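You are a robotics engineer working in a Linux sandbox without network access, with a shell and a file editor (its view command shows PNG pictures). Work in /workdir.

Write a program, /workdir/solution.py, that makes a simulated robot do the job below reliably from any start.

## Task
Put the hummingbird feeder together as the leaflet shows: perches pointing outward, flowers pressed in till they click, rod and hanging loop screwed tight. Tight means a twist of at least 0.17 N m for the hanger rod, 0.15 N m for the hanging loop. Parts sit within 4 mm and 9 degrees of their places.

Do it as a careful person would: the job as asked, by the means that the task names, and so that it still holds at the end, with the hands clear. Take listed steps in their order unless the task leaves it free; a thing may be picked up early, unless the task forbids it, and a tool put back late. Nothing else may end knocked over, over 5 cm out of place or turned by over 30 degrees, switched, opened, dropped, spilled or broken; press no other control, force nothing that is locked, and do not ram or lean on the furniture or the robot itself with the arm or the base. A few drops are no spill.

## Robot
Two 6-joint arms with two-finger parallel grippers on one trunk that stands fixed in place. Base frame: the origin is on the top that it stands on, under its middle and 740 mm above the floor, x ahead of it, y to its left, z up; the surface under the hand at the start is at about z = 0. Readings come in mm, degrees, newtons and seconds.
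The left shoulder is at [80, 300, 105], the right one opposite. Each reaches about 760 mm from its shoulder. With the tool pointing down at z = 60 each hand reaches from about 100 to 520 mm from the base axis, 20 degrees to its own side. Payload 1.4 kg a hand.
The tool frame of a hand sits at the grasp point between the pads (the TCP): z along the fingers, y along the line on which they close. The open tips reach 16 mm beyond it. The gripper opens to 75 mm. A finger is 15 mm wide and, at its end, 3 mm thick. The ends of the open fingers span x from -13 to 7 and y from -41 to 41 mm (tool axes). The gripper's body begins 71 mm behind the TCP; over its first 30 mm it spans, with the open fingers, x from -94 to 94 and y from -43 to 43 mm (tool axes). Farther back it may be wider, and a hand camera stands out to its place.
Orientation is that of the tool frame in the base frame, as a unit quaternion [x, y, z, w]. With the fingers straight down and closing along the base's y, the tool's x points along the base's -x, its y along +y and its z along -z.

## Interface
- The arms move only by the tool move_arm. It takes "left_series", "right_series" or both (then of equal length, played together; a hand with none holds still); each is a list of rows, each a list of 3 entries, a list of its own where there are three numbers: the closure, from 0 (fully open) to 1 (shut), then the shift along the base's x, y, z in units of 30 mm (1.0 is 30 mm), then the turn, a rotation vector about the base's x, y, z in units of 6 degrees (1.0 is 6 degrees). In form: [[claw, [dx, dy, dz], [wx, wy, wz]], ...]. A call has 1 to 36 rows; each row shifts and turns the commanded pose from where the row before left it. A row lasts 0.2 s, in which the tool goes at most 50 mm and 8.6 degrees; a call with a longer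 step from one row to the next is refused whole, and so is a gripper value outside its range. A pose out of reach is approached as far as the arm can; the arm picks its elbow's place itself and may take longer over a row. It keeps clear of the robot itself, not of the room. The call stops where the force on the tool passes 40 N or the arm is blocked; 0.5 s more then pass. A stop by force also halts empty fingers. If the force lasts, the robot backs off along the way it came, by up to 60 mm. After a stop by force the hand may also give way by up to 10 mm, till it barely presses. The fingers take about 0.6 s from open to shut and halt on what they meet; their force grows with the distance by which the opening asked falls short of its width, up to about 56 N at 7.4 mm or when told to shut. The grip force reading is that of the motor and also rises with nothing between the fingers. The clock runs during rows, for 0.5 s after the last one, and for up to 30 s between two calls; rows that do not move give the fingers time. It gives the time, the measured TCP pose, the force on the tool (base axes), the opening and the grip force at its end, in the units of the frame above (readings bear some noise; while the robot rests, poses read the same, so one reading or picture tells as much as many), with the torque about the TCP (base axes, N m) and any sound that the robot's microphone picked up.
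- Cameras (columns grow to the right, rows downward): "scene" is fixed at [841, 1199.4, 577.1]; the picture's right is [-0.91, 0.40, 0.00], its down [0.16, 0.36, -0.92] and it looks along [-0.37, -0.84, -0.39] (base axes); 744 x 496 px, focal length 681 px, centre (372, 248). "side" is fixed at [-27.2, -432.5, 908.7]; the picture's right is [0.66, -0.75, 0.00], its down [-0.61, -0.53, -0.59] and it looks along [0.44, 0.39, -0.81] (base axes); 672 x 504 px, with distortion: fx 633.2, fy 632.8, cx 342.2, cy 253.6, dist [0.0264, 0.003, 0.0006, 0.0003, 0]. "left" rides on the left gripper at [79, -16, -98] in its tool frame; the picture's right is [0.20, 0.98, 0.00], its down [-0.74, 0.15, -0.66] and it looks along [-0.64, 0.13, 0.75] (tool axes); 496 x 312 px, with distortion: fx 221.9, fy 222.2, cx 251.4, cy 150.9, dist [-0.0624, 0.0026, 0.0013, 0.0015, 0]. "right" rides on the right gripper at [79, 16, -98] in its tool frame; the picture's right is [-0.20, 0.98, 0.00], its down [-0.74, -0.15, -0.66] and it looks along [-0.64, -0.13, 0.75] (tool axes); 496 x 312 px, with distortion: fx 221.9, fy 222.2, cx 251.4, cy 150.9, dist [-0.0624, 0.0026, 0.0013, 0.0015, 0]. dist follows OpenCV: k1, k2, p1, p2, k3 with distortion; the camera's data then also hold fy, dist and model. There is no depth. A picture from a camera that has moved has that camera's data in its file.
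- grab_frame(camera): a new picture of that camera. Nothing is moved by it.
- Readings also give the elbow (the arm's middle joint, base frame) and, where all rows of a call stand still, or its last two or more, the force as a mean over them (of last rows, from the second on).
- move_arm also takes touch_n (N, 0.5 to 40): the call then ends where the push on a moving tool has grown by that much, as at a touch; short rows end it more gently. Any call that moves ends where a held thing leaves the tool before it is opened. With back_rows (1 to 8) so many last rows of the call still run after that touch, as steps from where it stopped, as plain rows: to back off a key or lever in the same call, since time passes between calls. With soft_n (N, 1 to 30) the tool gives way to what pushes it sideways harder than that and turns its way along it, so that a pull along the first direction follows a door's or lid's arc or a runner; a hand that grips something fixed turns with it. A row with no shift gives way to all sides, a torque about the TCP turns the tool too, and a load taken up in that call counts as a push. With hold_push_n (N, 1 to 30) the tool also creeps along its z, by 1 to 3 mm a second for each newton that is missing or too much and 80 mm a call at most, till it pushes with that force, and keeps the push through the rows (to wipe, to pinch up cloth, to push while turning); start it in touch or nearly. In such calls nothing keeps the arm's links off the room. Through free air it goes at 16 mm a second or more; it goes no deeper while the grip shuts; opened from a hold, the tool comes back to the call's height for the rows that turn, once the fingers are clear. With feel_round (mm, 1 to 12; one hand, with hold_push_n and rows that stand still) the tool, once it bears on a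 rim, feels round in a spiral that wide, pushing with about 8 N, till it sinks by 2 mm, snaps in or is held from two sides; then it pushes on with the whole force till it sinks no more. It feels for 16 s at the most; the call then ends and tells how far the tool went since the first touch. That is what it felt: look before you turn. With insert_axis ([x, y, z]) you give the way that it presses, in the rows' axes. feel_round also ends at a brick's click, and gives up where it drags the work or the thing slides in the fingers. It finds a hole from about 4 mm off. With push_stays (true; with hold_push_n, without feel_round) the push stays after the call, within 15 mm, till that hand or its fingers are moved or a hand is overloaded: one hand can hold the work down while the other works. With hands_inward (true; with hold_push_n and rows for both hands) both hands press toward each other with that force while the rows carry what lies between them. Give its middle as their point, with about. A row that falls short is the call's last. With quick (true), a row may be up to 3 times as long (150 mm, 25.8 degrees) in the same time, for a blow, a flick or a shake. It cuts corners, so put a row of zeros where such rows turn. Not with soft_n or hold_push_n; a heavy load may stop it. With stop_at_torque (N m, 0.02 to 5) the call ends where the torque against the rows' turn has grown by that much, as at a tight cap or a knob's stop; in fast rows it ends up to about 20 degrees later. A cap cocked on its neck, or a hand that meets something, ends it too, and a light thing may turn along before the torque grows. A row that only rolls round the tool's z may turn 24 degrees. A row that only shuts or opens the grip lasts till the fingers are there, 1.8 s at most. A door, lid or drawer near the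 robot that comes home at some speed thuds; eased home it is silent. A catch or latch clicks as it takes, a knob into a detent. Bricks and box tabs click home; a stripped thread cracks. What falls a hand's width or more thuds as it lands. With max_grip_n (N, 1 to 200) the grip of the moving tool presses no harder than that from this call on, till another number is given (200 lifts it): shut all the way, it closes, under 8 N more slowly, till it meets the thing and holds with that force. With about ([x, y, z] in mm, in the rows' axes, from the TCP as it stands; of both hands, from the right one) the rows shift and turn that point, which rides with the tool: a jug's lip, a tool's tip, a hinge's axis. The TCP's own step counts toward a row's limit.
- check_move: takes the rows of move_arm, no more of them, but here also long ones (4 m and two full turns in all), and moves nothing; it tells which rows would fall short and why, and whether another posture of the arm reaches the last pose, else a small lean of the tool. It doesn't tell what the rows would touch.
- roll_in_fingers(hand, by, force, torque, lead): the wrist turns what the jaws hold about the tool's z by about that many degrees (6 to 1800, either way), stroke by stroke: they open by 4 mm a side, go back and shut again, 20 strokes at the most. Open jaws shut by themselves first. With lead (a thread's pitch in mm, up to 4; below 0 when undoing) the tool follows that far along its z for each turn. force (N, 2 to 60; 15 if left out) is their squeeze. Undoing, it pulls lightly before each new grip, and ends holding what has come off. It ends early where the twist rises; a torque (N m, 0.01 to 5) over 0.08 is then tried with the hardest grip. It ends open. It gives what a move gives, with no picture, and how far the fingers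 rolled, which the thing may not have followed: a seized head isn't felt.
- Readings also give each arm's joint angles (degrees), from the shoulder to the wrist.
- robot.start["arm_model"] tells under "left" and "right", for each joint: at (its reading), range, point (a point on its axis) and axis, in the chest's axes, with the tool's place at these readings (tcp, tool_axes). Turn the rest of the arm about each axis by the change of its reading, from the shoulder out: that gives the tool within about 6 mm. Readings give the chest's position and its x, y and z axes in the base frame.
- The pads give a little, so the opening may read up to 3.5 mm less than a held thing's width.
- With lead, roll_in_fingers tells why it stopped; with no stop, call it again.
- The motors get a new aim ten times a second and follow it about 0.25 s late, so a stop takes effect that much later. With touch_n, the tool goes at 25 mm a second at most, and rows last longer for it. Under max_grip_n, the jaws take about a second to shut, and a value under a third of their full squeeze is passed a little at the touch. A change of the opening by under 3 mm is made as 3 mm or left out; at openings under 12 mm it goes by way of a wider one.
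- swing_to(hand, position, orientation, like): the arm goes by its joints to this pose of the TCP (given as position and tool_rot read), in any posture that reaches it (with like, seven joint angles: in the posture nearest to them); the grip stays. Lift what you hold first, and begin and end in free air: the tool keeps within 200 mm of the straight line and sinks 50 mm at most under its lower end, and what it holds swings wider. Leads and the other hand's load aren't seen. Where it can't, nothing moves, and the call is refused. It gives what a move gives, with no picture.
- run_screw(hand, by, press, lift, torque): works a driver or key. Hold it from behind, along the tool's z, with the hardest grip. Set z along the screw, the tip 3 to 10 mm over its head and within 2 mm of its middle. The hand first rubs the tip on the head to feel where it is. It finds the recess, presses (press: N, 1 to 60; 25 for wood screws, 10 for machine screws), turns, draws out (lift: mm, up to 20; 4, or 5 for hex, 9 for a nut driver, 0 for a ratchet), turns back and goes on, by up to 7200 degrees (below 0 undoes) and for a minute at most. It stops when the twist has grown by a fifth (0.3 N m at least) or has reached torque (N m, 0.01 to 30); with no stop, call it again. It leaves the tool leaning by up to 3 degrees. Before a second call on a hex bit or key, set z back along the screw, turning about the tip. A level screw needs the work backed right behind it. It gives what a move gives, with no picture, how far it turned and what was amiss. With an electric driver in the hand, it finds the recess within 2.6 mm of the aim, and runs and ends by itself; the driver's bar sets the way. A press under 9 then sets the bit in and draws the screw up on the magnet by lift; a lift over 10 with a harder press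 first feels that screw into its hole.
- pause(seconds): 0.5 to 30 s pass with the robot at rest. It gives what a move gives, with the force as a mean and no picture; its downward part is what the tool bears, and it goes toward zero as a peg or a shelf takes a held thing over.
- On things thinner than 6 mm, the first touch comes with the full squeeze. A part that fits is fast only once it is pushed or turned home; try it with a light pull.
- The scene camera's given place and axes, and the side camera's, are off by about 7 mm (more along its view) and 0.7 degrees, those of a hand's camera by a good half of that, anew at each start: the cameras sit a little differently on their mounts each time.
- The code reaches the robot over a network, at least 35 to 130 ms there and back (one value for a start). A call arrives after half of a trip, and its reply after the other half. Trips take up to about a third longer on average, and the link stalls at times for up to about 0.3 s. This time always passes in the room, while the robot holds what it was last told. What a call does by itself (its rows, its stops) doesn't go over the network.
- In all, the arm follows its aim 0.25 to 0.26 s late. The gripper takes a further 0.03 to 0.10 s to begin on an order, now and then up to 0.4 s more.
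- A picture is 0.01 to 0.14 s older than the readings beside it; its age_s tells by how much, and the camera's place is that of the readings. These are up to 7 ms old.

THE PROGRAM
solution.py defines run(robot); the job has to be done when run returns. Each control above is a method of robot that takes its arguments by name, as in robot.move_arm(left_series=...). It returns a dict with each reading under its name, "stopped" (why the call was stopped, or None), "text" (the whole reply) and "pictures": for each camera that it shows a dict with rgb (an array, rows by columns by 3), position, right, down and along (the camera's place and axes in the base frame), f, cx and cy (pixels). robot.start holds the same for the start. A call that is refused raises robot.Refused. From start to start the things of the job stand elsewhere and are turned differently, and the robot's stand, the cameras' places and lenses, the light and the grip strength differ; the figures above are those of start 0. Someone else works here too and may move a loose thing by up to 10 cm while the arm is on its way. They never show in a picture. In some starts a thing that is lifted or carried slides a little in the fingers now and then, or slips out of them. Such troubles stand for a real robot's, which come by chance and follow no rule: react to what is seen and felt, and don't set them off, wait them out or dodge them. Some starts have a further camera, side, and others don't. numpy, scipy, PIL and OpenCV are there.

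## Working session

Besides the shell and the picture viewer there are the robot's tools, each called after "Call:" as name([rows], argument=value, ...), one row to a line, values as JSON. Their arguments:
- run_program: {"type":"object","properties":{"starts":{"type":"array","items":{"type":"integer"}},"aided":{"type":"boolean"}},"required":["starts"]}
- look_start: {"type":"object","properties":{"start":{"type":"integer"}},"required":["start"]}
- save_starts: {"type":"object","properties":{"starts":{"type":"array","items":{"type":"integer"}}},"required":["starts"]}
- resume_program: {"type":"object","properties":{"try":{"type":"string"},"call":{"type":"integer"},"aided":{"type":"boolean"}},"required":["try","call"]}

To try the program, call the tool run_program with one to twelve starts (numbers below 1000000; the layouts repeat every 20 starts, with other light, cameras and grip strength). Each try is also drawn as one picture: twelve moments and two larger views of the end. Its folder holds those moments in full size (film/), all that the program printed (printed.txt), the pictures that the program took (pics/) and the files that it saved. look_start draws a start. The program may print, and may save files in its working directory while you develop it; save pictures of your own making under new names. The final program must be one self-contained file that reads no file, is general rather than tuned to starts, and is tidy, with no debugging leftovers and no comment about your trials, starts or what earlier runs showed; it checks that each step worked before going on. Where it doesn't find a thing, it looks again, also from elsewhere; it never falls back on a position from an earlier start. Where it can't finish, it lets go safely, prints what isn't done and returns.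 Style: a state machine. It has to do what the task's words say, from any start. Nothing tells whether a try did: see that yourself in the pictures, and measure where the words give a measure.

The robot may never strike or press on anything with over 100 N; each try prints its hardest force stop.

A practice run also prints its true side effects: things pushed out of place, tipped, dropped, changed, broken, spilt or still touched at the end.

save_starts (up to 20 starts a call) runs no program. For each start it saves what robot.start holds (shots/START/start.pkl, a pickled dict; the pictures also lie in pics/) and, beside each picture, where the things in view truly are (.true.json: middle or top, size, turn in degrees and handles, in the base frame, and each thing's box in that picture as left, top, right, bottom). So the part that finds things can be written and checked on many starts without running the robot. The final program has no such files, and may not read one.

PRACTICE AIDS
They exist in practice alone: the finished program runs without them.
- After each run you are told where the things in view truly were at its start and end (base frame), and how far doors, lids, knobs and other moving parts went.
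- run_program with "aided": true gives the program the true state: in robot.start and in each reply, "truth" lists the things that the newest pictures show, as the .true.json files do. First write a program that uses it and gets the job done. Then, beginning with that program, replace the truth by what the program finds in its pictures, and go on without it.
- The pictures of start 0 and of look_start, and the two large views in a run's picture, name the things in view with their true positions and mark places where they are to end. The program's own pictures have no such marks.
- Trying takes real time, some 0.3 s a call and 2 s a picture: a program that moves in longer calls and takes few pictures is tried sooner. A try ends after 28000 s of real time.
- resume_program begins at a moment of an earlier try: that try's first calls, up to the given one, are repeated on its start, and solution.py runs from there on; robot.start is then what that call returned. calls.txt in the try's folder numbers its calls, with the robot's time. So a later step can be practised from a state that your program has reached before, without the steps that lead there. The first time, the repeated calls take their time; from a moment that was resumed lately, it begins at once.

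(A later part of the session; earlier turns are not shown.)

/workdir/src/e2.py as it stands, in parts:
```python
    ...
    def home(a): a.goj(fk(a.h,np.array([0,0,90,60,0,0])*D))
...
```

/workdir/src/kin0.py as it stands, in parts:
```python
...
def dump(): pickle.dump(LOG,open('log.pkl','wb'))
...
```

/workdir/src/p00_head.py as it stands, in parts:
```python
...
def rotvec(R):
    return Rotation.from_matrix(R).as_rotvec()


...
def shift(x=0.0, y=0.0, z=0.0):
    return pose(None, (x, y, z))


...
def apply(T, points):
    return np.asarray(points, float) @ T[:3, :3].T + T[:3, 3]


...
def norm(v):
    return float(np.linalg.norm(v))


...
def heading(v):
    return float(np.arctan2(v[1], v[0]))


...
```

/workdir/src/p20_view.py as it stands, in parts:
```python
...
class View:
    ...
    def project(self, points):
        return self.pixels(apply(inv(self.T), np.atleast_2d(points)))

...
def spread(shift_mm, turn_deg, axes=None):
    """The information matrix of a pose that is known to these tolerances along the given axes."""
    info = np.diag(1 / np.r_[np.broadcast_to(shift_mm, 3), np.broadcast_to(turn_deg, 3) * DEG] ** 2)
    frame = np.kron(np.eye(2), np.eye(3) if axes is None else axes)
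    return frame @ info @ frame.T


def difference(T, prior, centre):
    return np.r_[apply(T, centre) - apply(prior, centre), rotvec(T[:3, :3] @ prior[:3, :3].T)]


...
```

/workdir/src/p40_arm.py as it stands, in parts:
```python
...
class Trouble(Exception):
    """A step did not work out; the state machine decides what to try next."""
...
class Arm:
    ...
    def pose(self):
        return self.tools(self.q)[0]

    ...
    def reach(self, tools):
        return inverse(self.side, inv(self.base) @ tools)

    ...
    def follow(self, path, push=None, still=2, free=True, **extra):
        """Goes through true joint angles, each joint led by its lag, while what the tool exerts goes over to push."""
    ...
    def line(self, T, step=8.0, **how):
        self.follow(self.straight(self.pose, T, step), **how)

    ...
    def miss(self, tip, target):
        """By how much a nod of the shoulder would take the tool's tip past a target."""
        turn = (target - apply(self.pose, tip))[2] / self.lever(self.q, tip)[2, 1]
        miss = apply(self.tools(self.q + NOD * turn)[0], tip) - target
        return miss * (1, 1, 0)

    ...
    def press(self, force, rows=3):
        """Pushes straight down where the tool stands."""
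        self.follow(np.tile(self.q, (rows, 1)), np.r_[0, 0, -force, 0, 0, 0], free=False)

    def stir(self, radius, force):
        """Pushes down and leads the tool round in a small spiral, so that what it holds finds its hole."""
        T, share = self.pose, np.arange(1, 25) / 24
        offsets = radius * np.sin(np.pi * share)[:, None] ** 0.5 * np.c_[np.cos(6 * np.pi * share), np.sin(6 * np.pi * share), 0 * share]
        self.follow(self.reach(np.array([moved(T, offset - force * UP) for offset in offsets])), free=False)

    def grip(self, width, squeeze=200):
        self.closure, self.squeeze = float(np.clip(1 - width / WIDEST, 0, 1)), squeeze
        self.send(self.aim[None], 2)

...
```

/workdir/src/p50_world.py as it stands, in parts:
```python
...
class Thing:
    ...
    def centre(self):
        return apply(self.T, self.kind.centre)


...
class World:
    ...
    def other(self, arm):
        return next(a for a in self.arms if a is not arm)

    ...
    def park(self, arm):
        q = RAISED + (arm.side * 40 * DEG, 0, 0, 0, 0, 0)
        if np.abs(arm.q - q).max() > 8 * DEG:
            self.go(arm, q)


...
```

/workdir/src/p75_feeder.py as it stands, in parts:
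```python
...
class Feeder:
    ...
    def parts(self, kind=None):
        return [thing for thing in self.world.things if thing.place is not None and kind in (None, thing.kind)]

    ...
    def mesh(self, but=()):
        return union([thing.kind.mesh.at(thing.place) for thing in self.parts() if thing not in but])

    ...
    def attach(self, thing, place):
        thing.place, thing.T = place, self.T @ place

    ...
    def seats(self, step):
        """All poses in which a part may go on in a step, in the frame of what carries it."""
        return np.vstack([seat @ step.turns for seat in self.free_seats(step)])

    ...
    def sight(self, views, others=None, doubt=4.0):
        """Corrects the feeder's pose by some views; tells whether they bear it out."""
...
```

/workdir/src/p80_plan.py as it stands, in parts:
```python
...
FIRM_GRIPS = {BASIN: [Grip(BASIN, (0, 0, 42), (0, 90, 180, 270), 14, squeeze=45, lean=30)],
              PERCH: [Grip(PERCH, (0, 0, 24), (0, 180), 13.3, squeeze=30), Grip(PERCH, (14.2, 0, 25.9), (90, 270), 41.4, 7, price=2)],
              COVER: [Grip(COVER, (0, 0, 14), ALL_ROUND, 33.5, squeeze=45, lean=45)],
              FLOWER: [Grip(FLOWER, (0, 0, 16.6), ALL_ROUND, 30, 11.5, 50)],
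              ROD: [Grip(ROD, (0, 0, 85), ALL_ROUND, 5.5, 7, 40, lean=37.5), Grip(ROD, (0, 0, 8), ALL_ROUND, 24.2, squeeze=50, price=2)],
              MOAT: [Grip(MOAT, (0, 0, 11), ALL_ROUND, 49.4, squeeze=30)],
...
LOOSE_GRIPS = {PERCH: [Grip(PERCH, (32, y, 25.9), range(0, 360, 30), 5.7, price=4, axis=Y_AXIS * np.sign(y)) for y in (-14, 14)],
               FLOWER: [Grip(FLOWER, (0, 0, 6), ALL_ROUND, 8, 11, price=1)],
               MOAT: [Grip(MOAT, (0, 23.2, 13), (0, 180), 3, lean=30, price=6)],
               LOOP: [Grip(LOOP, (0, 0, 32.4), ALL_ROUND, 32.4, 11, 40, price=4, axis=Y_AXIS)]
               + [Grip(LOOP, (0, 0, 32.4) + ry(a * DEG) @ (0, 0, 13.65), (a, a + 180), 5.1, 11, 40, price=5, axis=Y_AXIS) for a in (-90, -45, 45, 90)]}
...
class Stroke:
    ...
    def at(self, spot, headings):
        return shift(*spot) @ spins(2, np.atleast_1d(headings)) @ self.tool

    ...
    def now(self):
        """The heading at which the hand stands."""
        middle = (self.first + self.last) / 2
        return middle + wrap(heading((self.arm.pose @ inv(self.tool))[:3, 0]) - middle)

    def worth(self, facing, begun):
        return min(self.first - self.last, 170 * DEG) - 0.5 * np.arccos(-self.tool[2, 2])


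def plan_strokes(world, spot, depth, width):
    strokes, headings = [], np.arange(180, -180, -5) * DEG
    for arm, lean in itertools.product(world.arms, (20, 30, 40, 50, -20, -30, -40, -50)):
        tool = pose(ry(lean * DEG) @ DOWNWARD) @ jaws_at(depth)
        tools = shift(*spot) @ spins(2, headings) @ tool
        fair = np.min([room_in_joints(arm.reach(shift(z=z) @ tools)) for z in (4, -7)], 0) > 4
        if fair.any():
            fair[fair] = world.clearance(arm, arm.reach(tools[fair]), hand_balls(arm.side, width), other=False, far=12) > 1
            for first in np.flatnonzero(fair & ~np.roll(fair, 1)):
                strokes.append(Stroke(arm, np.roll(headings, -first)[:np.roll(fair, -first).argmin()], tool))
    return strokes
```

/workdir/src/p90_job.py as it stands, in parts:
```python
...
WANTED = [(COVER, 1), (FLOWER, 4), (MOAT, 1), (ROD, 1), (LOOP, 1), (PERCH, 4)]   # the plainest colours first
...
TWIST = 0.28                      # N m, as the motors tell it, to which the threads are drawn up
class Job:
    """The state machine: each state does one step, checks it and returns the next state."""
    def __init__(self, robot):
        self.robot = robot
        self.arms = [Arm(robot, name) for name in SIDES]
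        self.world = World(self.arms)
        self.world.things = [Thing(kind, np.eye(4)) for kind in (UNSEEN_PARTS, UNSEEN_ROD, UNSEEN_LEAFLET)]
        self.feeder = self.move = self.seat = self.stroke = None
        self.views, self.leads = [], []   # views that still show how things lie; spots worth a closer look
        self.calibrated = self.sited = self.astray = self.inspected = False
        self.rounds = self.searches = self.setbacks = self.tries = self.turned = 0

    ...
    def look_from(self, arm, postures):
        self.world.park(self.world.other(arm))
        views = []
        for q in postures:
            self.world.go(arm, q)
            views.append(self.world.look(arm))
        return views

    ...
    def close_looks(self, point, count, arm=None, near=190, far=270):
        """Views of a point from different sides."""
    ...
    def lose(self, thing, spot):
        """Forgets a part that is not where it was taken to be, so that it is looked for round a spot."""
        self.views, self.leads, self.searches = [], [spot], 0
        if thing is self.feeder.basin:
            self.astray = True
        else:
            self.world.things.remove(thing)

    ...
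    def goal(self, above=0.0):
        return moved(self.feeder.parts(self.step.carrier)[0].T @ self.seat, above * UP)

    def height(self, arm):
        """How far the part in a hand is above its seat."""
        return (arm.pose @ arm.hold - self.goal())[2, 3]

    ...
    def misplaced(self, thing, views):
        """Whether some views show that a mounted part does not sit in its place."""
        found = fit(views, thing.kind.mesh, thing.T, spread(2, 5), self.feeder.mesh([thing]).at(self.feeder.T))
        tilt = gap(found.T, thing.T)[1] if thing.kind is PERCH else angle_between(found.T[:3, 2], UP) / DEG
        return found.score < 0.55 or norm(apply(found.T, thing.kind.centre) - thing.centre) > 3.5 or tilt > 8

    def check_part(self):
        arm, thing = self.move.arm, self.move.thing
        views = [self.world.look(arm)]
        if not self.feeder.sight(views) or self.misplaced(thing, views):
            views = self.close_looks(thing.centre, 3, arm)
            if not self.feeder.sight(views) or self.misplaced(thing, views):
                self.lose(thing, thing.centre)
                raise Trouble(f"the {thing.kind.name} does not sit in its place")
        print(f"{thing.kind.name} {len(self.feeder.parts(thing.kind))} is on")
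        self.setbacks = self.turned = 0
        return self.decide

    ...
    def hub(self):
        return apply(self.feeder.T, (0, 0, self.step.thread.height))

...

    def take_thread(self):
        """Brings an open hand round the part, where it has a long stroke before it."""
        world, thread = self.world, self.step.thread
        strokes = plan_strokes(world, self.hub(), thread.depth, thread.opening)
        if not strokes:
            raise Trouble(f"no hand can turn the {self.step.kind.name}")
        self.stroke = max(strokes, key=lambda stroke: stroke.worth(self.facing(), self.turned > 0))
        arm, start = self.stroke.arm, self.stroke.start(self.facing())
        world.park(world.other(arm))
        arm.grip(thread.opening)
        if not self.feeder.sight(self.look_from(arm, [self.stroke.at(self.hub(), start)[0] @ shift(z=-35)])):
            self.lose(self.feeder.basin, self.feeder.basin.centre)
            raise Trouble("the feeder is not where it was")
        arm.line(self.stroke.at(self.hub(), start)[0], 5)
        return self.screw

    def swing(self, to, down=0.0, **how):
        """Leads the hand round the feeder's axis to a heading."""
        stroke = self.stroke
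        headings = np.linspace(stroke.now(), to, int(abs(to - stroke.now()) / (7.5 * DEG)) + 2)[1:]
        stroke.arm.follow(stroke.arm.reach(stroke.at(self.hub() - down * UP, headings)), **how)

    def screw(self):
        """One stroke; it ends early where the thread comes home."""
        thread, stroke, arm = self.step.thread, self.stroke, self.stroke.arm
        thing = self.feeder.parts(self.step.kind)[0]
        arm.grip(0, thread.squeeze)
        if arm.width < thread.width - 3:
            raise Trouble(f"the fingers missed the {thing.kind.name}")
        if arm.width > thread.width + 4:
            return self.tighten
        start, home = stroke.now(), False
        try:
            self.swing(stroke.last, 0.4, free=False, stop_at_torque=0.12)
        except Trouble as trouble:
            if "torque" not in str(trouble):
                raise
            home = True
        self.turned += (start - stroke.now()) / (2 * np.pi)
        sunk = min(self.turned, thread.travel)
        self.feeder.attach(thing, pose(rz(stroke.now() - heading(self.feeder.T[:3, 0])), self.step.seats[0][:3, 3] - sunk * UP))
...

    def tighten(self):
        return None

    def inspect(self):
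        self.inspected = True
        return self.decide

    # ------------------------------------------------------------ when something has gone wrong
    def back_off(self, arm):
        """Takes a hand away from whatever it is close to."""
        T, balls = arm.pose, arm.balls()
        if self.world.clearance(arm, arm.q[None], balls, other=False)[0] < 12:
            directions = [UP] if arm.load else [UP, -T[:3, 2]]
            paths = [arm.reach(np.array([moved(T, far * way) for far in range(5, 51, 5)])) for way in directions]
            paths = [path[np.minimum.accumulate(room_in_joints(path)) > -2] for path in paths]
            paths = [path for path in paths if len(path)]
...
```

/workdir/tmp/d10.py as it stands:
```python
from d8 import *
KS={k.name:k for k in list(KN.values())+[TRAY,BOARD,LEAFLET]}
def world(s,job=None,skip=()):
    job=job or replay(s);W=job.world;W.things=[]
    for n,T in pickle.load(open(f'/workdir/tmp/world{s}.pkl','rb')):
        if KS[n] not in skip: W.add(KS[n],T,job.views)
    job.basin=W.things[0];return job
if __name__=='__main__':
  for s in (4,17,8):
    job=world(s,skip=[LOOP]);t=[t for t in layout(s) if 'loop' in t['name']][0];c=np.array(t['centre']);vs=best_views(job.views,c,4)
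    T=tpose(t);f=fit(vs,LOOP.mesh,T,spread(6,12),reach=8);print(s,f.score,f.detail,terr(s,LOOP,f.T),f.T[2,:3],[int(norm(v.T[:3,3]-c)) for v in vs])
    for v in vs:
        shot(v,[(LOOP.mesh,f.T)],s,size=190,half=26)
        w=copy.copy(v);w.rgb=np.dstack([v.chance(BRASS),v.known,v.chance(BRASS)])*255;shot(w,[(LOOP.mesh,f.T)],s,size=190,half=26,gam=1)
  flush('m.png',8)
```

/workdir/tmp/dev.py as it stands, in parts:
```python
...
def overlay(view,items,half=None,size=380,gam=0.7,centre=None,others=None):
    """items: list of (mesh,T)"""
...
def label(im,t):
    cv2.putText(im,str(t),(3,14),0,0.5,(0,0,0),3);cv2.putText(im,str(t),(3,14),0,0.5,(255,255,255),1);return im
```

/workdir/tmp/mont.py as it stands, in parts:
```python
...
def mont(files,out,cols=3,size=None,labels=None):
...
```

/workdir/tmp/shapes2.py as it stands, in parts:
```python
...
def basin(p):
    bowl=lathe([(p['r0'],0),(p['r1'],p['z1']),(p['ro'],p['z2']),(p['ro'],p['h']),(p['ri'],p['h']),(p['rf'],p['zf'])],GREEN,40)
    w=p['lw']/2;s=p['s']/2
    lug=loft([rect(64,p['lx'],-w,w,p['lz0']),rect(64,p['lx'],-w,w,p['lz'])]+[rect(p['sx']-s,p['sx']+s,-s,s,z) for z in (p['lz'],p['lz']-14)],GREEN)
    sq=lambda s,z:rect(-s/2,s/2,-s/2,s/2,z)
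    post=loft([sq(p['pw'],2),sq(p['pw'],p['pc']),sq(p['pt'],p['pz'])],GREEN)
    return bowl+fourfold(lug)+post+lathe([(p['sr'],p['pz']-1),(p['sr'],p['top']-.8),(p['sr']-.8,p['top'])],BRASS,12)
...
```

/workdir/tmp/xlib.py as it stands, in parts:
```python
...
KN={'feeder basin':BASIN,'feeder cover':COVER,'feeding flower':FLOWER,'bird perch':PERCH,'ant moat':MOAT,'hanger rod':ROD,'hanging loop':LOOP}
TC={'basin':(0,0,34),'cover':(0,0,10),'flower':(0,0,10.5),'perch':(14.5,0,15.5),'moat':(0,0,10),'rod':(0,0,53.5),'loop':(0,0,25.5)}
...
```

```bash
cd /workdir && python3 - <<'E'
s=open('src/p40_arm.py').read()
s=s.replace('def stir(self, radius, force):\n        """Pushes down and leads','def stir(self, radius, depth):\n        """Aims deeper and leads').replace("offset - force * UP","offset - depth * UP")
open('src/p40_arm.py','w').write(s)
s=open('src/p80_plan.py').read()
a=s.index('    def worth(self, facing');b=s.index('def plan_strokes')
s=s[:a]+'''    def room(self, facing):
        """How far the hand can turn a thing that it takes in line."""
        room = self.first - self.last if facing is None else (facing - self.last) % np.pi
        return room if room <= self.first - self.last else 0.0


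'''+s[b:]
open('src/p80_plan.py','w').write(s)
s=open('src/p90_job.py').read()
a=s.index('    def take_thread');b=s.index('    # ------------------------------------------------------------ when something')
s=s[:a]+'''    def take_thread(self):
        """Brings an open hand round the part, where it has a long stroke before it."""
        world, thread, facing = self.world, self.step.thread, self.facing()
        strokes = plan_strokes(world, self.hub(), thread.depth, thread.opening)
        if not strokes:
            raise Trouble(f"no hand can turn the {self.step.kind.name}")
        self.stroke = max(strokes, key=lambda stroke: min(stroke.room(facing if self.home else None), 170 * DEG)
                          + stroke.tool[2, 2] * -0.8 + 0.2 * (stroke.arm is self.move.arm))
        arm, start = self.stroke.arm, self.stroke.start(facing)
        world.park(world.other(arm))
        arm.grip(thread.opening)
        if not self.feeder.sight(self.look_from(arm, [self.stroke.at(self.hub(), start)[0] @ shift(z=-35)])):
            self.lose(self.feeder.basin, self.feeder.basin.centre)
            raise Trouble("the feeder is not where it was")
        arm.line(self.stroke.at(self.hub(), start)[0], 5)
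        return self.tighten if self.home else self.screw

    def swing(self, to, down=0.0, **how):
        """Leads the hand round the feeder's axis to a heading."""
        stroke = self.stroke
        headings = np.linspace(stroke.now(), to, int(abs(to - stroke.now()) / (7.5 * DEG)) + 2)[1:]
        stroke.arm.follow(stroke.arm.reach(stroke.at(self.hub() - down * UP, headings)), **how)

    def note_turn(self, facing):
        """Books where the part that is being screwed on has got to."""
        step = self.step
        sunk = step.thread.travel if self.home else min(self.turned, step.thread.travel)
        self.feeder.attach(self.feeder.parts(step.kind)[0], pose(rz(facing - heading(self.feeder.T[:3, 0])), step.seats[0][:3, 3] - sunk * UP))

    def screw(self):
        """One stroke; it ends early where the thread comes home."""
        kind, thread, stroke, arm = self.step.kind, self.step.thread, self.stroke, self.stroke.arm
        arm.grip(0, thread.squeeze)
        if arm.width < thread.width - 3:
            raise Trouble(f"the fingers missed the {kind.name}")
        start, self.home = stroke.now(), arm.width > thread.width + 4
        if not self.home:
            try:
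                self.swing(stroke.last, 0.4, free=False, stop_at_torque=0.12)
            except Trouble as trouble:
                if "torque" not in str(trouble):
                    raise
                self.home = True
        self.turned += (start - stroke.now()) / (2 * np.pi)
        self.note_turn(stroke.now())
        if self.turned > 2 * thread.travel + 4:
            raise Trouble(f"the {kind.name} does not come home")
        arm.grip(thread.opening)
        if not self.home:
            self.swing(stroke.start(self.facing()))
        view = self.world.look(arm)
        self.feeder.sight([view], doubt=1.5)
        if self.home and kind is LOOP:
            loop = self.feeder.parts(LOOP)[0]
            fits = [fit([view], LOOP.mesh, loop.T @ pose(rz(turn * DEG)), spread(1, (1, 1, 15)), reach=4) for turn in (0, 20, 40)]
            self.note_turn(heading(max(fits, key=lambda found: found.score).T[:3, 0]))
        if self.home and stroke.room(self.facing()) < 45 * DEG:
            self.back_off(arm)
            return self.take_thread
        return self.tighten if self.home else self.screw

    def tighten(self):
        """Presses the feeder down so that it stays, and draws the thread up by feel."""
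        thread, stroke, arm = self.step.thread, self.stroke, self.stroke.arm
        thing, start = self.feeder.parts(self.step.kind)[0], min(stroke.start(self.facing()), stroke.first - 6 * DEG)
        self.swing(start + 8 * DEG, still=0)
        self.swing(start)
        idle, twist = arm.felt[5], 0.0
        arm.grip(0)
        for turn in np.arange(4, 45, 4) * DEG:
            self.swing(start - turn, push=np.r_[0, 0, -9, 0, 0, 0], free=False)
            twist = max(twist, arm.felt[5] - idle)
            if twist >= TWIST:
                break
        arm.press(0)
        self.home = twist > 0.12
        self.note_turn(stroke.now())
        arm.grip(thread.opening)
        self.back_off(arm)
        if twist < 0.8 * TWIST:
            raise Trouble(f"the {thing.kind.name} is not tight yet")
        print(f"{thing.kind.name} is tight, at about {twist:.2f} N m")
        thing.tight, self.home, self.setbacks = True, False, 0
        return self.decide

    def inspect(self):
        """A last look at the small parts, which a hand might have brushed out of their places."""
        views = self.close_looks(apply(self.feeder.T, (0, 0, 50)), 3, None, 280, 360)
        self.feeder.sight(views)
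        for thing in self.feeder.parts(PERCH) + self.feeder.parts(FLOWER):
            if self.misplaced(thing, views):
                self.confirm(thing)
        self.inspected = True
        return self.decide

'''+s[b:]
a=s.index('    def check_part');b=s.index('        print(f"{thing.kind.name} {len')
s=s[:a]+'''    def confirm(self, thing, arm=None):
        """Looks closely at a mounted part that seemed amiss; if it is, it counts as loose again."""
        views = self.close_looks(thing.centre, 3, arm)
        if not self.feeder.sight(views) or self.misplaced(thing, views):
            self.lose(thing, thing.centre)
            raise Trouble(f"the {thing.kind.name} does not sit in its place")

    def check_part(self):
        arm, thing = self.move.arm, self.move.thing
        views = [self.world.look(arm)]
        if not self.feeder.sight(views) or self.misplaced(thing, views):
            self.confirm(thing, arm)
'''+s[b:]
s=s.replace("self.calibrated = self.sited = self.astray = self.inspected = False","self.calibrated = self.sited = self.astray = self.home = self.inspected = False")
open('src/p90_job.py','w').write(s)
E
cat > tmp/h.py <<'E'
# dev harness around Job: logging, state pickles, overlay pictures
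from xlib import *
import dev,io,traceback
STATES='begin decide find_basin calibrate_arms take_stock search find_feeder_again choose_site choose_part approach grasp lay_down line_up enter push_home check_part take_thread screw tighten inspect recover'.split()
def statics():
    D={}
    for n,v in vars(dev).items():
        if isinstance(v,Kind): D['K'+n]=v
    for nm,G in (('F',FIRM_GRIPS),('L',LOOSE_GRIPS)):
        for k,L in G.items():
            for i,g in enumerate(L): D[f'G{nm}{k.name}{i}']=g
    return D
def save_job(job,name):
    D={id(v):k for k,v in statics().items()};D[id(job.robot)]='robot'
    class P(pickle.Pickler):
        def persistent_id(s,o): return D.get(id(o))
    d={k:v for k,v in job.__dict__.items() if not callable(v) or k=='robot'}
    if len(d['views'])>3: d['views']=[]
    R=[a.reply for a in job.arms]
    for a in job.arms: a.reply={k:v for k,v in a.reply.items() if k!='pictures'}
    for v in d['views']: v._maps={}
    with open(name,'wb') as f: P(f).dump(d)
def load_job(robot,name):
    D=statics();D['robot']=robot
    class U(pickle.Unpickler):
        def persistent_load(s,k): return D[k]
    job=Job(robot);job.__dict__.update(U(open(name,'rb')).load());return job
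class Rob(Counted):
    def __getattr__(s,k):
        def f(**a):
            s.n+=1;s.last=getattr(s.r,k)(**a)
            if s.last.get('truth'): s.truth=s.last['truth']
            if s.last.get('heard'): log('  heard',s.last['heard'])
            if s.last.get('stopped'): log('  STOP',s.last['stopped'][:140])
            return s.last
        return f
LOGF=None
def log(*a):
    print(*a,file=LOGF,flush=True)
FITS={};CUR=['',0];VREC=[]
def hook(job,robot):
    _fit=dev.fit
    def fit(views,mesh,T,*a,**k):
        f=_fit(views,mesh,T,*a,**k)
        if CUR[0] not in('find_basin','calibrate_arms','take_stock') and views:
            for v in views[:3]:
                if hasattr(v,'n'): FITS.setdefault(v.n,[v,CUR[0],{}])[2][len(mesh.V)]=(mesh,f.T,f.score)
            c=(mesh.V.min(0)+mesh.V.max(0))/2
            log('    fit',names.get(id(mesh),'asm'),'v%s'%[getattr(v,'n',0) for v in views],'s %.2f seen %d'%(f.score,f.seen),'d',(difference(f.T,T,c)*[1,1,1,57.3,57.3,57.3]).round(1))
        return f
    names={id(k.mesh):k.name for k in KN.values()};dev.fit=fit
    _look=World.look
    def look(s,arm):
        v=_look(s,arm);v.n=robot.n;VREC.append(dict(n=v.n,state=CUR[0],side=arm.side,bent=v.bent,opening=v.opening,mate=v.mate,T=v.T,white=v.white));return v
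    World.look=look
    def wrap_(cls,name,after):
        g=getattr(cls,name)
        def w(s,*a,**k):
            r=g(s,*a,**k);after(s,r,*a,**k);return r
        setattr(cls,name,w)
    def hgt(arm):
        return ' h %.1f'%job.height(arm) if CUR[0] in('enter','push_home') and arm.load else ''
    wrap_(Arm,'grip',lambda s,r,w,q=200:log('   grip',round(w),'->',s.width,'g',s.reply[s.name+'_grasp_force']))
    wrap_(Arm,'hover',lambda s,r,T,tip,*a:log('   hover miss',s.miss(tip,apply(T,tip))[:2].round(1),'n',robot.n,hgt(s)))
    wrap_(Arm,'nod',lambda s,r,tip,h:log('   nod to %.1f at %.1f'%(h,apply(s.pose,tip)[2]),'F',s.felt[:3].round(1),hgt(s)))
    wrap_(Arm,'press',lambda s,r,f,*a:log('   press',f,'F',s.felt[:3].round(1),hgt(s)))
    wrap_(Arm,'stir',lambda s,r,*a:log('   stir',a,'F',s.felt[:3].round(1),hgt(s)))
    wrap_(Arm,'line',lambda s,r,T,*a,**k:log('   line err',(s.pose-T)[:3,3].round(1),'F',s.felt[:3].round(1),hgt(s)))
    wrap_(Job,'swing',lambda s,r,to,*a,**k:log('   swing to %.0f at %.0f'%(to/DEG,s.stroke.now()/DEG),'F',s.stroke.arm.felt[:3].round(1),'Mz %.2f'%s.stroke.arm.felt[5],'z %.1f'%s.stroke.arm.pose[2,3]))
    wrap_(Job,'measure',lambda s,r,arm,d:log('   rel',(inv(s.goal())@arm.pose@arm.hold)[:3,3].round(1),(rotvec((inv(s.goal())@arm.pose@arm.hold)[:3,:3])/DEG).round(1),'miss',arm.miss(arm.hold[:3,3],s.goal(s.step.touch)[:3,3])[:2].round(1)))
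    def state(name):
        g=getattr(Job,name)
        def w(s):
            if name=='decide': return g(s)
            CUR[0]=name;t=time.process_time()
            log('%s call %d t %.0f'%(name,robot.n,robot.last['clock']))
            if name not in('begin','find_basin','calibrate_arms','take_stock'): save_job(s,f'st/{robot.n}_{name}.pkl')
            try: r=g(s)
            except (Trouble,robot.Refused) as e: log('  TROUBLE',e);raise
            m=s.move
            if name in('choose_part','choose_site') and m.arm: log('  plan',m.thing.kind.name,m.thing.centre.round(),m.thing.T[2,:3],m.arm.name,'mount' if m.mounts else 'lay','w',m.grip.width,'cost %.1f'%m.cost,'tilts %d %d'%tuple(np.arccos(-(T@m.tool)[2,2])/DEG for T in (m.thing.T,m.goal)),'to',m.goal[:3,3].round())
            if name=='take_stock': log('  stock',[(k.name,len(s.world.all(k))) for k,n in WANTED+[(TRAY,1),(BOARD,1),(LEAFLET,1)] if len(s.world.all(k))!=n],'leads',s.leads)
            if name in('check_part','tighten','lay_down') or name=='screw':
                th=m.thing;c=apply(th.T,TC[th.kind.name]);L=[t for t in getattr(robot,'truth',[]) if KN.get(t['name']) is th.kind] if 'truth' in robot.__dict__ else []
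                if L: t_=min(L,key=lambda t:norm(c-t['centre']));log('  truth',t_['centre'],t_['yaw'],t_['tilt'],'mine',c.round(1))
            if time.process_time()-t>3: log('  cpu %.0f'%(time.process_time()-t))
            if STOP and STOP(s,name): return None
            return r
        w.__name__=name;setattr(Job,name,w)
    for n in STATES: state(n)
STOP=None
def pictures():
    P=[]
    for n,(v,st_,D) in sorted(FITS.items()):
        L=sorted(D.values(),key=lambda d:len(d[0].V));small=L[0]
        P.append(label(overlay(v,[(m,T) for m,T,_ in L],half=None if len(L)==1 else 95,size=240,centre=None if len(L)==1 else v.project(apply(small[1],small[0].V.mean(0)))[0]),'%d %s '%(n,st_[:6])+' '.join('%.2f'%d[2] for d in L)))
    for k in range(0,len(P),40): mont(P[k:k+40],'m%d.png'%(k//40),8)
def main(robot,resume=None,stop=None):
    global LOGF,STOP
    LOGF=open('log.txt','w');STOP=stop;os.makedirs('st',exist_ok=True);robot=Rob(robot)
    if resume:
        f=glob.glob(f'/workdir/runs/{resume[0]}_start*/st/{resume[1]}_{resume[2]}.pkl') if '_' not in resume[0] else [f'/workdir/runs/{resume[0]}/st/{resume[1]}_{resume[2]}.pkl']
        job=load_job(robot,f[0]);robot.n=resume[1];Job.begin=lambda s:getattr(s,resume[2])
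    else: job=Job(robot)
    hook(job,robot)
    try: job.run()
    except Exception: log(traceback.format_exc());print(traceback.format_exc()[-700:])
    finally:
        log('end call %d t %.0f'%(robot.n,robot.last['clock']));pickle.dump(VREC,open('vrec.pkl','wb'));pictures()
E
cat > solution.py <<'E'
import sys;sys.path.insert(0,'/workdir/tmp')
import h
def run(robot): h.main(robot)
E
cd tmp && python3 -c "import h" && cat mont.py | head -20
```

```text
import sys,cv2,numpy as np
def mont(files,out,cols=3,size=None,labels=None):
    ims=[]
    for i,f in enumerate(files):
        im=cv2.imread(f) if isinstance(f,str) else f
        if im is None: continue
        if size: 
            s=min(size[0]/im.shape[1],size[1]/im.shape[0]); im=cv2.resize(im,None,fx=s,fy=s,interpolation=cv2.INTER_CUBIC if s>1 else cv2.INTER_AREA)
        im=im.copy()
        if labels: cv2.putText(im,str(labels[i]),(3,14),0,0.5,(255,0,255),1)
        ims.append(im)
    H=max(i.shape[0] for i in ims);W=max(i.shape[1] for i in ims)
    rows=(len(ims)+cols-1)//cols
    M=np.zeros((rows*H,cols*W,3),np.uint8)
    for k,im in enumerate(ims):
        M[(k//cols)*H:(k//cols)*H+im.shape[0],(k%cols)*W:(k%cols)*W+im.shape[1]]=im
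    cv2.imwrite(out,M)
if __name__=='__main__':
    import os
    out=sys.argv[1];cols=int(sys.argv[2]);sc=float(sys.argv[3]);fs=sys.argv[4:]
```

Call:
run_program(starts=[6], aided=true)

```text
start 6: the program crashed; ended at 87 s after 34 calls; force stops 0; side effects: none; picture: runs/035_start6/film.png
truly, at the start (base frame, mm): feeder basin middle [300.0, -100.0, 34.0], turned -179.0 degrees; feeder cover middle [298.0, -327.0, 10.0], turned 166.0 degrees; bird perch middle [161.0, 143.0, 6.0], turned -176.0 degrees; bird perch middle [290.0, 375.0, 6.0], turned 138.0 degrees; bird perch middle [488.0, 157.0, 6.0], turned 40.0 degrees; bird perch middle [286.0, 261.0, 6.0], turned 100.0 degrees; ant moat middle [502.0, -250.0, 10.0], turned 60.0 degrees; feeding flower middle [485.0, 4.0, 11.0], turned 46.0 degrees; feeding flower middle [401.0, 48.0, 11.0], turned -66.0 degrees; feeding flower middle [497.0, 304.0, 11.0], turned -63.0 degrees; feeding flower middle [310.0, 87.0, 11.0], turned -53.0 degrees; hanger rod middle [470.0, -310.0, 66.0], turned -90.0 degrees; hanging loop middle [546.0, -397.0, 8.0], turned -120.0 degrees; leaflet middle [658.0, 2.0, 133.0], turned -89.0 degrees
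truly, at the end (base frame, mm): feeder basin middle [300.0, -100.0, 34.0], turned -179.0 degrees; feeder cover middle [298.0, -327.0, 10.0], turned 166.0 degrees; bird perch middle [161.0, 143.0, 6.0], turned -176.0 degrees; bird perch middle [290.0, 375.0, 6.0], turned 138.0 degrees; bird perch middle [488.0, 157.0, 6.0], turned 40.0 degrees; bird perch middle [286.0, 261.0, 6.0], turned 100.0 degrees; ant moat middle [502.0, -250.0, 10.0], turned 60.0 degrees; feeding flower middle [485.0, 4.0, 11.0], turned 46.0 degrees; feeding flower middle [401.0, 48.0, 11.0], turned -66.0 degrees; feeding flower middle [497.0, 304.0, 11.0], turned -63.0 degrees; feeding flower middle [310.0, 87.0, 11.0], turned -53.0 degrees; hanger rod middle [470.0, -310.0, 66.0], turned -90.0 degrees; hanging loop middle [546.0, -397.0, 8.0], turned -120.0 degrees
Traceback (most recent call last):
  File "/workdir/tmp/h.py", line 106, in main
    try: job.run()
         ~~~~~~~^^
  File "/workdir/src/p90_job.py", line 25, in run
    state = state()
  File "/workdir/tmp/h.py", line 76, in w
    log('%s call %d t %.0f'%(name,robot.n,robot.last['clock']))
                                          ~~~~~~~~~~^^^^^^^^^
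KeyError: 'clock'

Traceback (most recent call last):
  File "solution.py", line 3, in run
    def run(robot): h.main(robot)
                    ~~~~~~^^^^^^^
  File "/workdir/tmp/h.py", line 109, in main
    log('end call %d t %.0f'%(robot.n,robot.last['clock']));pickle.dump(VREC,open('vrec.pkl','wb'));pictures()
                                      ~~~~~~~~~~^^^^^^^^^
KeyError: 'clock'
```

```bash
cd /workdir && python3 - <<'E'
s=open('tmp/h.py').read()
s=s.replace("class Rob(Counted):\n","class Rob(Counted):\n    clock=0\n").replace("            if s.last.get('truth')","            s.clock=s.last.get('clock',s.clock)\n            if s.last.get('truth')").replace("robot.last['clock']","robot.clock")
open('tmp/h.py','w').write(s)
E
```

```text
(no output)
```

Call:
run_program(starts=[6], aided=true)

```text
start 6: the program ran to its end; ended at 2454 s after 1106 calls; force stops 0; side effects: none; picture: runs/036_start6/film.png
truly, at the start (base frame, mm): feeder basin middle [300.0, -100.0, 34.0], turned -179.0 degrees; feeder cover middle [298.0, -327.0, 10.0], turned 166.0 degrees; bird perch middle [161.0, 143.0, 6.0], turned -176.0 degrees; bird perch middle [290.0, 375.0, 6.0], turned 138.0 degrees; bird perch middle [488.0, 157.0, 6.0], turned 40.0 degrees; bird perch middle [286.0, 261.0, 6.0], turned 100.0 degrees; ant moat middle [502.0, -250.0, 10.0], turned 60.0 degrees; feeding flower middle [485.0, 4.0, 11.0], turned 46.0 degrees; feeding flower middle [401.0, 48.0, 11.0], turned -66.0 degrees; feeding flower middle [497.0, 304.0, 11.0], turned -63.0 degrees; feeding flower middle [310.0, 87.0, 11.0], turned -53.0 degrees; hanger rod middle [470.0, -310.0, 66.0], turned -90.0 degrees; hanging loop middle [546.0, -397.0, 8.0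], turned -120.0 degrees; leaflet middle [658.0, 2.0, 133.0], turned -89.0 degrees
truly, at the end (base frame, mm): feeder basin middle [238.0, -30.0, 34.0], turned -164.0 degrees; feeder cover middle [237.0, -30.0, 44.0], turned -163.0 degrees; bird perch middle [266.0, -126.0, 24.0], turned -74.0 degrees; bird perch middle [141.0, -57.0, 24.0], turned -164.0 degrees; bird perch middle [210.0, 66.0, 24.0], turned 106.0 degrees; bird perch middle [334.0, -3.0, 24.0], turned 16.0 degrees; ant moat middle [359.0, -223.0, 10.0], turned 135.0 degrees; feeding flower middle [252.0, -78.0, 40.0], turned 17.0 degrees; feeding flower middle [190.0, -44.0, 40.0], turned -82.0 degrees; feeding flower middle [285.0, -15.0, 40.0], turned 32.0 degrees; feeding flower middle [223.0, 18.0, 40.0], turned -55.0 degrees; hanger rod middle [238.0, -30.0, 107.0], turned -46.0 degrees; hanging loop middle [546.0, -397.0, 8.0], turned -120.0 degrees
perch 1 is on
push_home: the perch did not go home
perch 2 is on
perch 3 is on
perch 4 is on
enter: the cover did not go in
enter: the cover did not go in
enter: the cover did not go in
enter: the cover did not go in
cover 1 is on
flower 1 is on
flower 2 is on
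line_up: the left arm was stopped: stopped in row 8 (left hand): the held thing left the tool; the commanded pose is now the measured one
flower 3 is on
flower 4 is on
grasp: the right arm was stopped: stopped in row 2 (right hand): the held thing left the tool; the commanded pose is now the measured one
rod 1 is on
rod is tight, at about 0.33 N m
enter: the moat did not go in
enter: the moat did not go in
enter: the moat did not go in
enter: the moat did not go in
enter: the moat did not go in
enter: the moat did not go in
enter: the moat did not go in
enter: the moat did not go in
enter: the moat did not go in
enter: the moat did not go in
enter: the moat did not go in
not done: moat, loop
```

```bash
cd /workdir
ls runs/036_start6 | head -20; wc -l runs/036_start6/log.txt; grep -v "^    fit" runs/036_start6/log.txt | head -150
```

```text
calls.txt
film
film.png
log.txt
m0.png
m1.png
m2.png
m3.png
m4.png
m5.png
pics
printed.txt
solution.py
st
vrec.pkl
1293 runs/036_start6/log.txt
begin call 0 t 0
   grip 75 -> 75.0 g 0.1
   grip 75 -> 75.0 g 0.0
find_basin call 4 t 4
calibrate_arms call 34 t 87
  cpu 4
take_stock call 71 t 189
  stock [] leads []
  cpu 19
choose_site call 71 t 189
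  plan basin [ 300. -100.   34.] [0. 0. 1.] right lay w 14 cost 3.2 tilts 7 7 to [240. -30.   0.]
approach call 71 t 189
   grip 75 -> 75.0 g 0.0
grasp call 75 t 224
   grip 26 -> 26.2 g 0.0
   line err [-0.1  0.   0.7] F [-0.2  0.1  1.4] 
   line err [-0.7  0.4 -0.3] F [ 0.  -0.1  1.2] 
   grip 0 -> 13.9 g 44.9
   line err [-2.5 -1.9  1.3] F [ -0.4   0.2 -10.8] 
lay_down call 82 t 236
   line err [-2.3 -0.6  2.9] F [ 0.  -0.1 -7.9] 
   nod to -1.5 at 1.2 F [-0.5 -1.5 -8.4] 
   press 0 F [-0.4  0.9 -1.4] 
   grip 38 -> 37.8 g 0.0
   line err [ 0.3 -0.9 -2.2] F [-0.1  0.5 -1.3] 
  truth [237.0, -31.0, 34.0] -164.0 0 mine [237.1 -31.   35.1]
choose_part call 93 t 257
  plan perch [285. 261.   5.] [-0.61 -0.02  0.79] left mount w 13.3 cost 1.9 tilts 15 22 to [ 261. -114.   10.]
approach call 93 t 257
   grip 75 -> 75.0 g 0.1
grasp call 97 t 271
   grip 25 -> 25.6 g 0.1
   line err [-0.8  0.3  0.8] F [ 0.4 -0.6  0.9] 
   line err [0.1 0.6 0. ] F [-0.1  0.2  1.2] 
   grip 0 -> 13.1 g 27.7
   line err [ 0.3  0.9 -0.6] F [-0.2 -0.  -1.6] 
line_up call 104 t 282
   rel [-2.6 -0.  35.5] [ 0.5  0.4 -0.6] miss [-4.3  2.1]
enter call 106 t 288
   hover miss [-0.2  0.1] n 110  h 20.2
   rel [ 1.3 -0.4 20.1] [-0.7  0.  -0.3] miss [1.1 0.5]
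   hover miss [-0.2  0. ] n 114  h 20.9
   rel [ 1.8 -0.3 19.8] [-0.1 -0.2 -0.1] miss [1.5 0.7]
   hover miss [-0.2 -0.2] n 117  h 20.6
   rel [-0.6 -1.1 20.8] [-0.7  0.1 -0.2] miss [-0.7 -0.5]
   nod to 18.7 at 20.1 F [-0.7  1.3  0.4]  h 11.2
push_home call 119 t 311
   line err [ 0.2 -0.8  1.2] F [-0.2 -0.1  2. ]  h 1.2
   press 3 F [-0.8  1.   2.3]  h 1.8
   press 0 F [ 0.4 -0.3 -0.3] 
   grip 37 -> 37.2 g 0.0
   line err [ 0.3  0.3 -0.3] F [ 0.2  0.1 -1.4] 
check_part call 124 t 321
  truth [334.0, -3.0, 24.0] 16.0 3 mine [333.4  -3.3  23.7]
choose_part call 125 t 321
  plan perch [160. 143.   6.] [-0.6  -0.03  0.8 ] left mount w 13.3 cost 2.0 tilts 22 14 to [ 261. -114.    8.]
approach call 125 t 321
   grip 75 -> 75.0 g 0.0
grasp call 129 t 332
   grip 25 -> 24.9 g 0.1
   line err [0.1 0.6 1.2] F [-0.8  0.1  0.9] 
   line err [-0.5 -0.8  1.8] F [-1.1  0.3  1.2] 
   nod to 20.4 at 20.4 F [-0.4  1.1  0.1] 
   grip 0 -> 13.3 g 30.1
   line err [-0.1  0.5  1.2] F [-0.8 -0.3 -1.9] 
line_up call 137 t 345
   rel [ 0.8 -0.2 33.8] [ 0.7 -0.1  0.3] miss [-0.7  1.6]
enter call 139 t 351
   hover miss [-0.2  0. ] n 140  h 20.5
   rel [ 1.5  0.2 20.3] [-0.1 -0.7  0.2] miss [ 0.5 -0.9]
   hover miss [0.1 0.1] n 146  h 20.6
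   rel [-0.1  0.3 21.1] [-0.5 -0.3 -0.7] miss [-0.1  0.7]
   nod to 17.8 at 19.3 F [-1.1  2.   0.2]  h 11.4
push_home call 148 t 367
   line err [-0.6 -0.4  3.2] F [ 0.3 -0.8  5.6]  h 3.2
   press 3 F [ 0.  -0.1  2.7]  h 4.1
   stir (4, 8) F [ 0.6 -3.1  5.2]  h 3.4
   stir (7, 8) F [ 1.6 -3.   6.1]  h 3.5
  TROUBLE the perch did not go home
recover call 152 t 382
   press 0 F [-0.6  1.5 -0.6] 
   press 0 F [-0.1  0.4  1.6] 
line_up call 157 t 390
   rel [ 0.3  1.5 35.9] [0.9 0.3 0.5] miss [0.8 2.9]
enter call 159 t 392
   hover miss [ 0.1 -0.3] n 161  h 20.3
   rel [ 1.6  0.2 20.2] [-1.9 -0.8 -1.3] miss [ 0.4 -1. ]
   hover miss [ 0.6 -0. ] n 165  h 20.4
   rel [ 1.1  0.5 19.9] [ 1.7 -0.2  1.6] miss [ 0.5 -0.5]
   nod to 18.6 at 20.1 F [-1.   1.7  0.2]  h 11.4
push_home call 167 t 406
   line err [-0.4 -0.3  1.7] F [-0.9  0.7  3.9]  h 1.7
   press 3 F [-1.1  1.2  2.1]  h 2.5
   press 0 F [ 0.2 -0.5  0.4] 
   grip 37 -> 37.2 g 0.1
   line err [ 0.9 -0.1 -1.3] F [-2.5  4.2 -1.4] 
check_part call 172 t 415
  truth [266.0, -127.0, 24.0] -74.0 3 mine [ 265.2 -127.3   24. ]
choose_part call 173 t 415
  plan perch [290. 373.   7.] [-0.62  0.01  0.79] left mount w 13.3 cost 2.0 tilts 30 7 to [154. -55.   9.]
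approach call 173 t 415
   grip 75 -> 75.0 g 0.0
grasp call 176 t 424
   grip 25 -> 24.9 g 0.0
   line err [0.7 0.4 0.4] F [1.8 0.6 0.6] 
   line err [ 1.1 -0.2  0.3] F [-0.3  0.5  1.3] 
   grip 0 -> 13.3 g 30.1
   line err [0.8 0.5 0.3] F [-0.1  0.  -1.5] 
line_up call 183 t 435
   rel [-0.3  1.6 33.4] [-0.5  0.4 -0.3] miss [-0.3  1.7]
enter call 185 t 442
   hover miss [0.3 0.1] n 188  h 19.9
   rel [-1.4  0.7 19.9] [ 0.2 -0.2  0.4] miss [1.4 0.3]
   hover miss [0.2 0.2] n 190  h 20.3
   rel [-0.5  0.4 20.2] [0.4 0.8 0.1] miss [0.4 0.4]
   nod to 19.1 at 19.7 F [-1.4  1.5 -0.4]  h 10.5
push_home call 192 t 453
   line err [-0.2 -0.3  1.5] F [0.3 0.2 3.7]  h 1.5
   press 3 F [-1.2  0.9  1.3]  h 2.2
   press 0 F [-0.8  1.  -0.7] 
   grip 37 -> 37.2 g 0.1
   line err [ 0.6 -0.6 -0.5] F [-0.3  0.  -1.3] 
check_part call 197 t 463
  truth [141.0, -59.0, 24.0] -164.0 3 mine [138.9 -58.3  25.6]
choose_part call 198 t 463
  plan perch [488. 156.   5.] [-0.62 -0.02  0.78] left lay w 13.3 cost 5.5 tilts 21 22 to [402. -62.   3.]
approach call 198 t 463
   grip 75 -> 75.0 g 0.0
grasp call 201 t 470
   grip 25 -> 25.6 g 0.0
   line err [0.7 1.  1.2] F [0.6 0.2 1.5] 
   line err [0.8 1.  1.3] F [ 0.2 -0.1  1.1] 
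   nod to 18.4 at 18.4 F [-2.9  1.2  0.2] 
   grip 0 -> 13.3 g 29.8
   line err [1.4 1.9 1.2] F [ 0.4  0.4 -1.5] 
lay_down call 209 t 483
   line err [2.6 0.7 1.6] F [-0.2  0.1  1.6] 
   nod to -0.0 at 2.3 F [-0.7  0.6  0.7] 
   grip 37 -> 37.2 g 0.1
   line err [ 0.5 -0.5  1.1] F [-4.5  3.7 -1.7] 
  truth [416.0, -81.0, 6.0] -60.0 37 mine [415.5 -79.    7.7]
search call 215 t 500
take_stock call 222 t 523
  stock [] leads []
choose_part call 222 t 523
  plan perch [414. -81.   7.] [-0.61  0.01  0.79] right mount w 13.3 cost 2.3 tilts 22 16 to [212.  53.  14.]
approach call 222 t 523
   grip 75 -> 74.9 g 0.1
grasp call 225 t 530
   grip 25 -> 25.6 g 0.0
```

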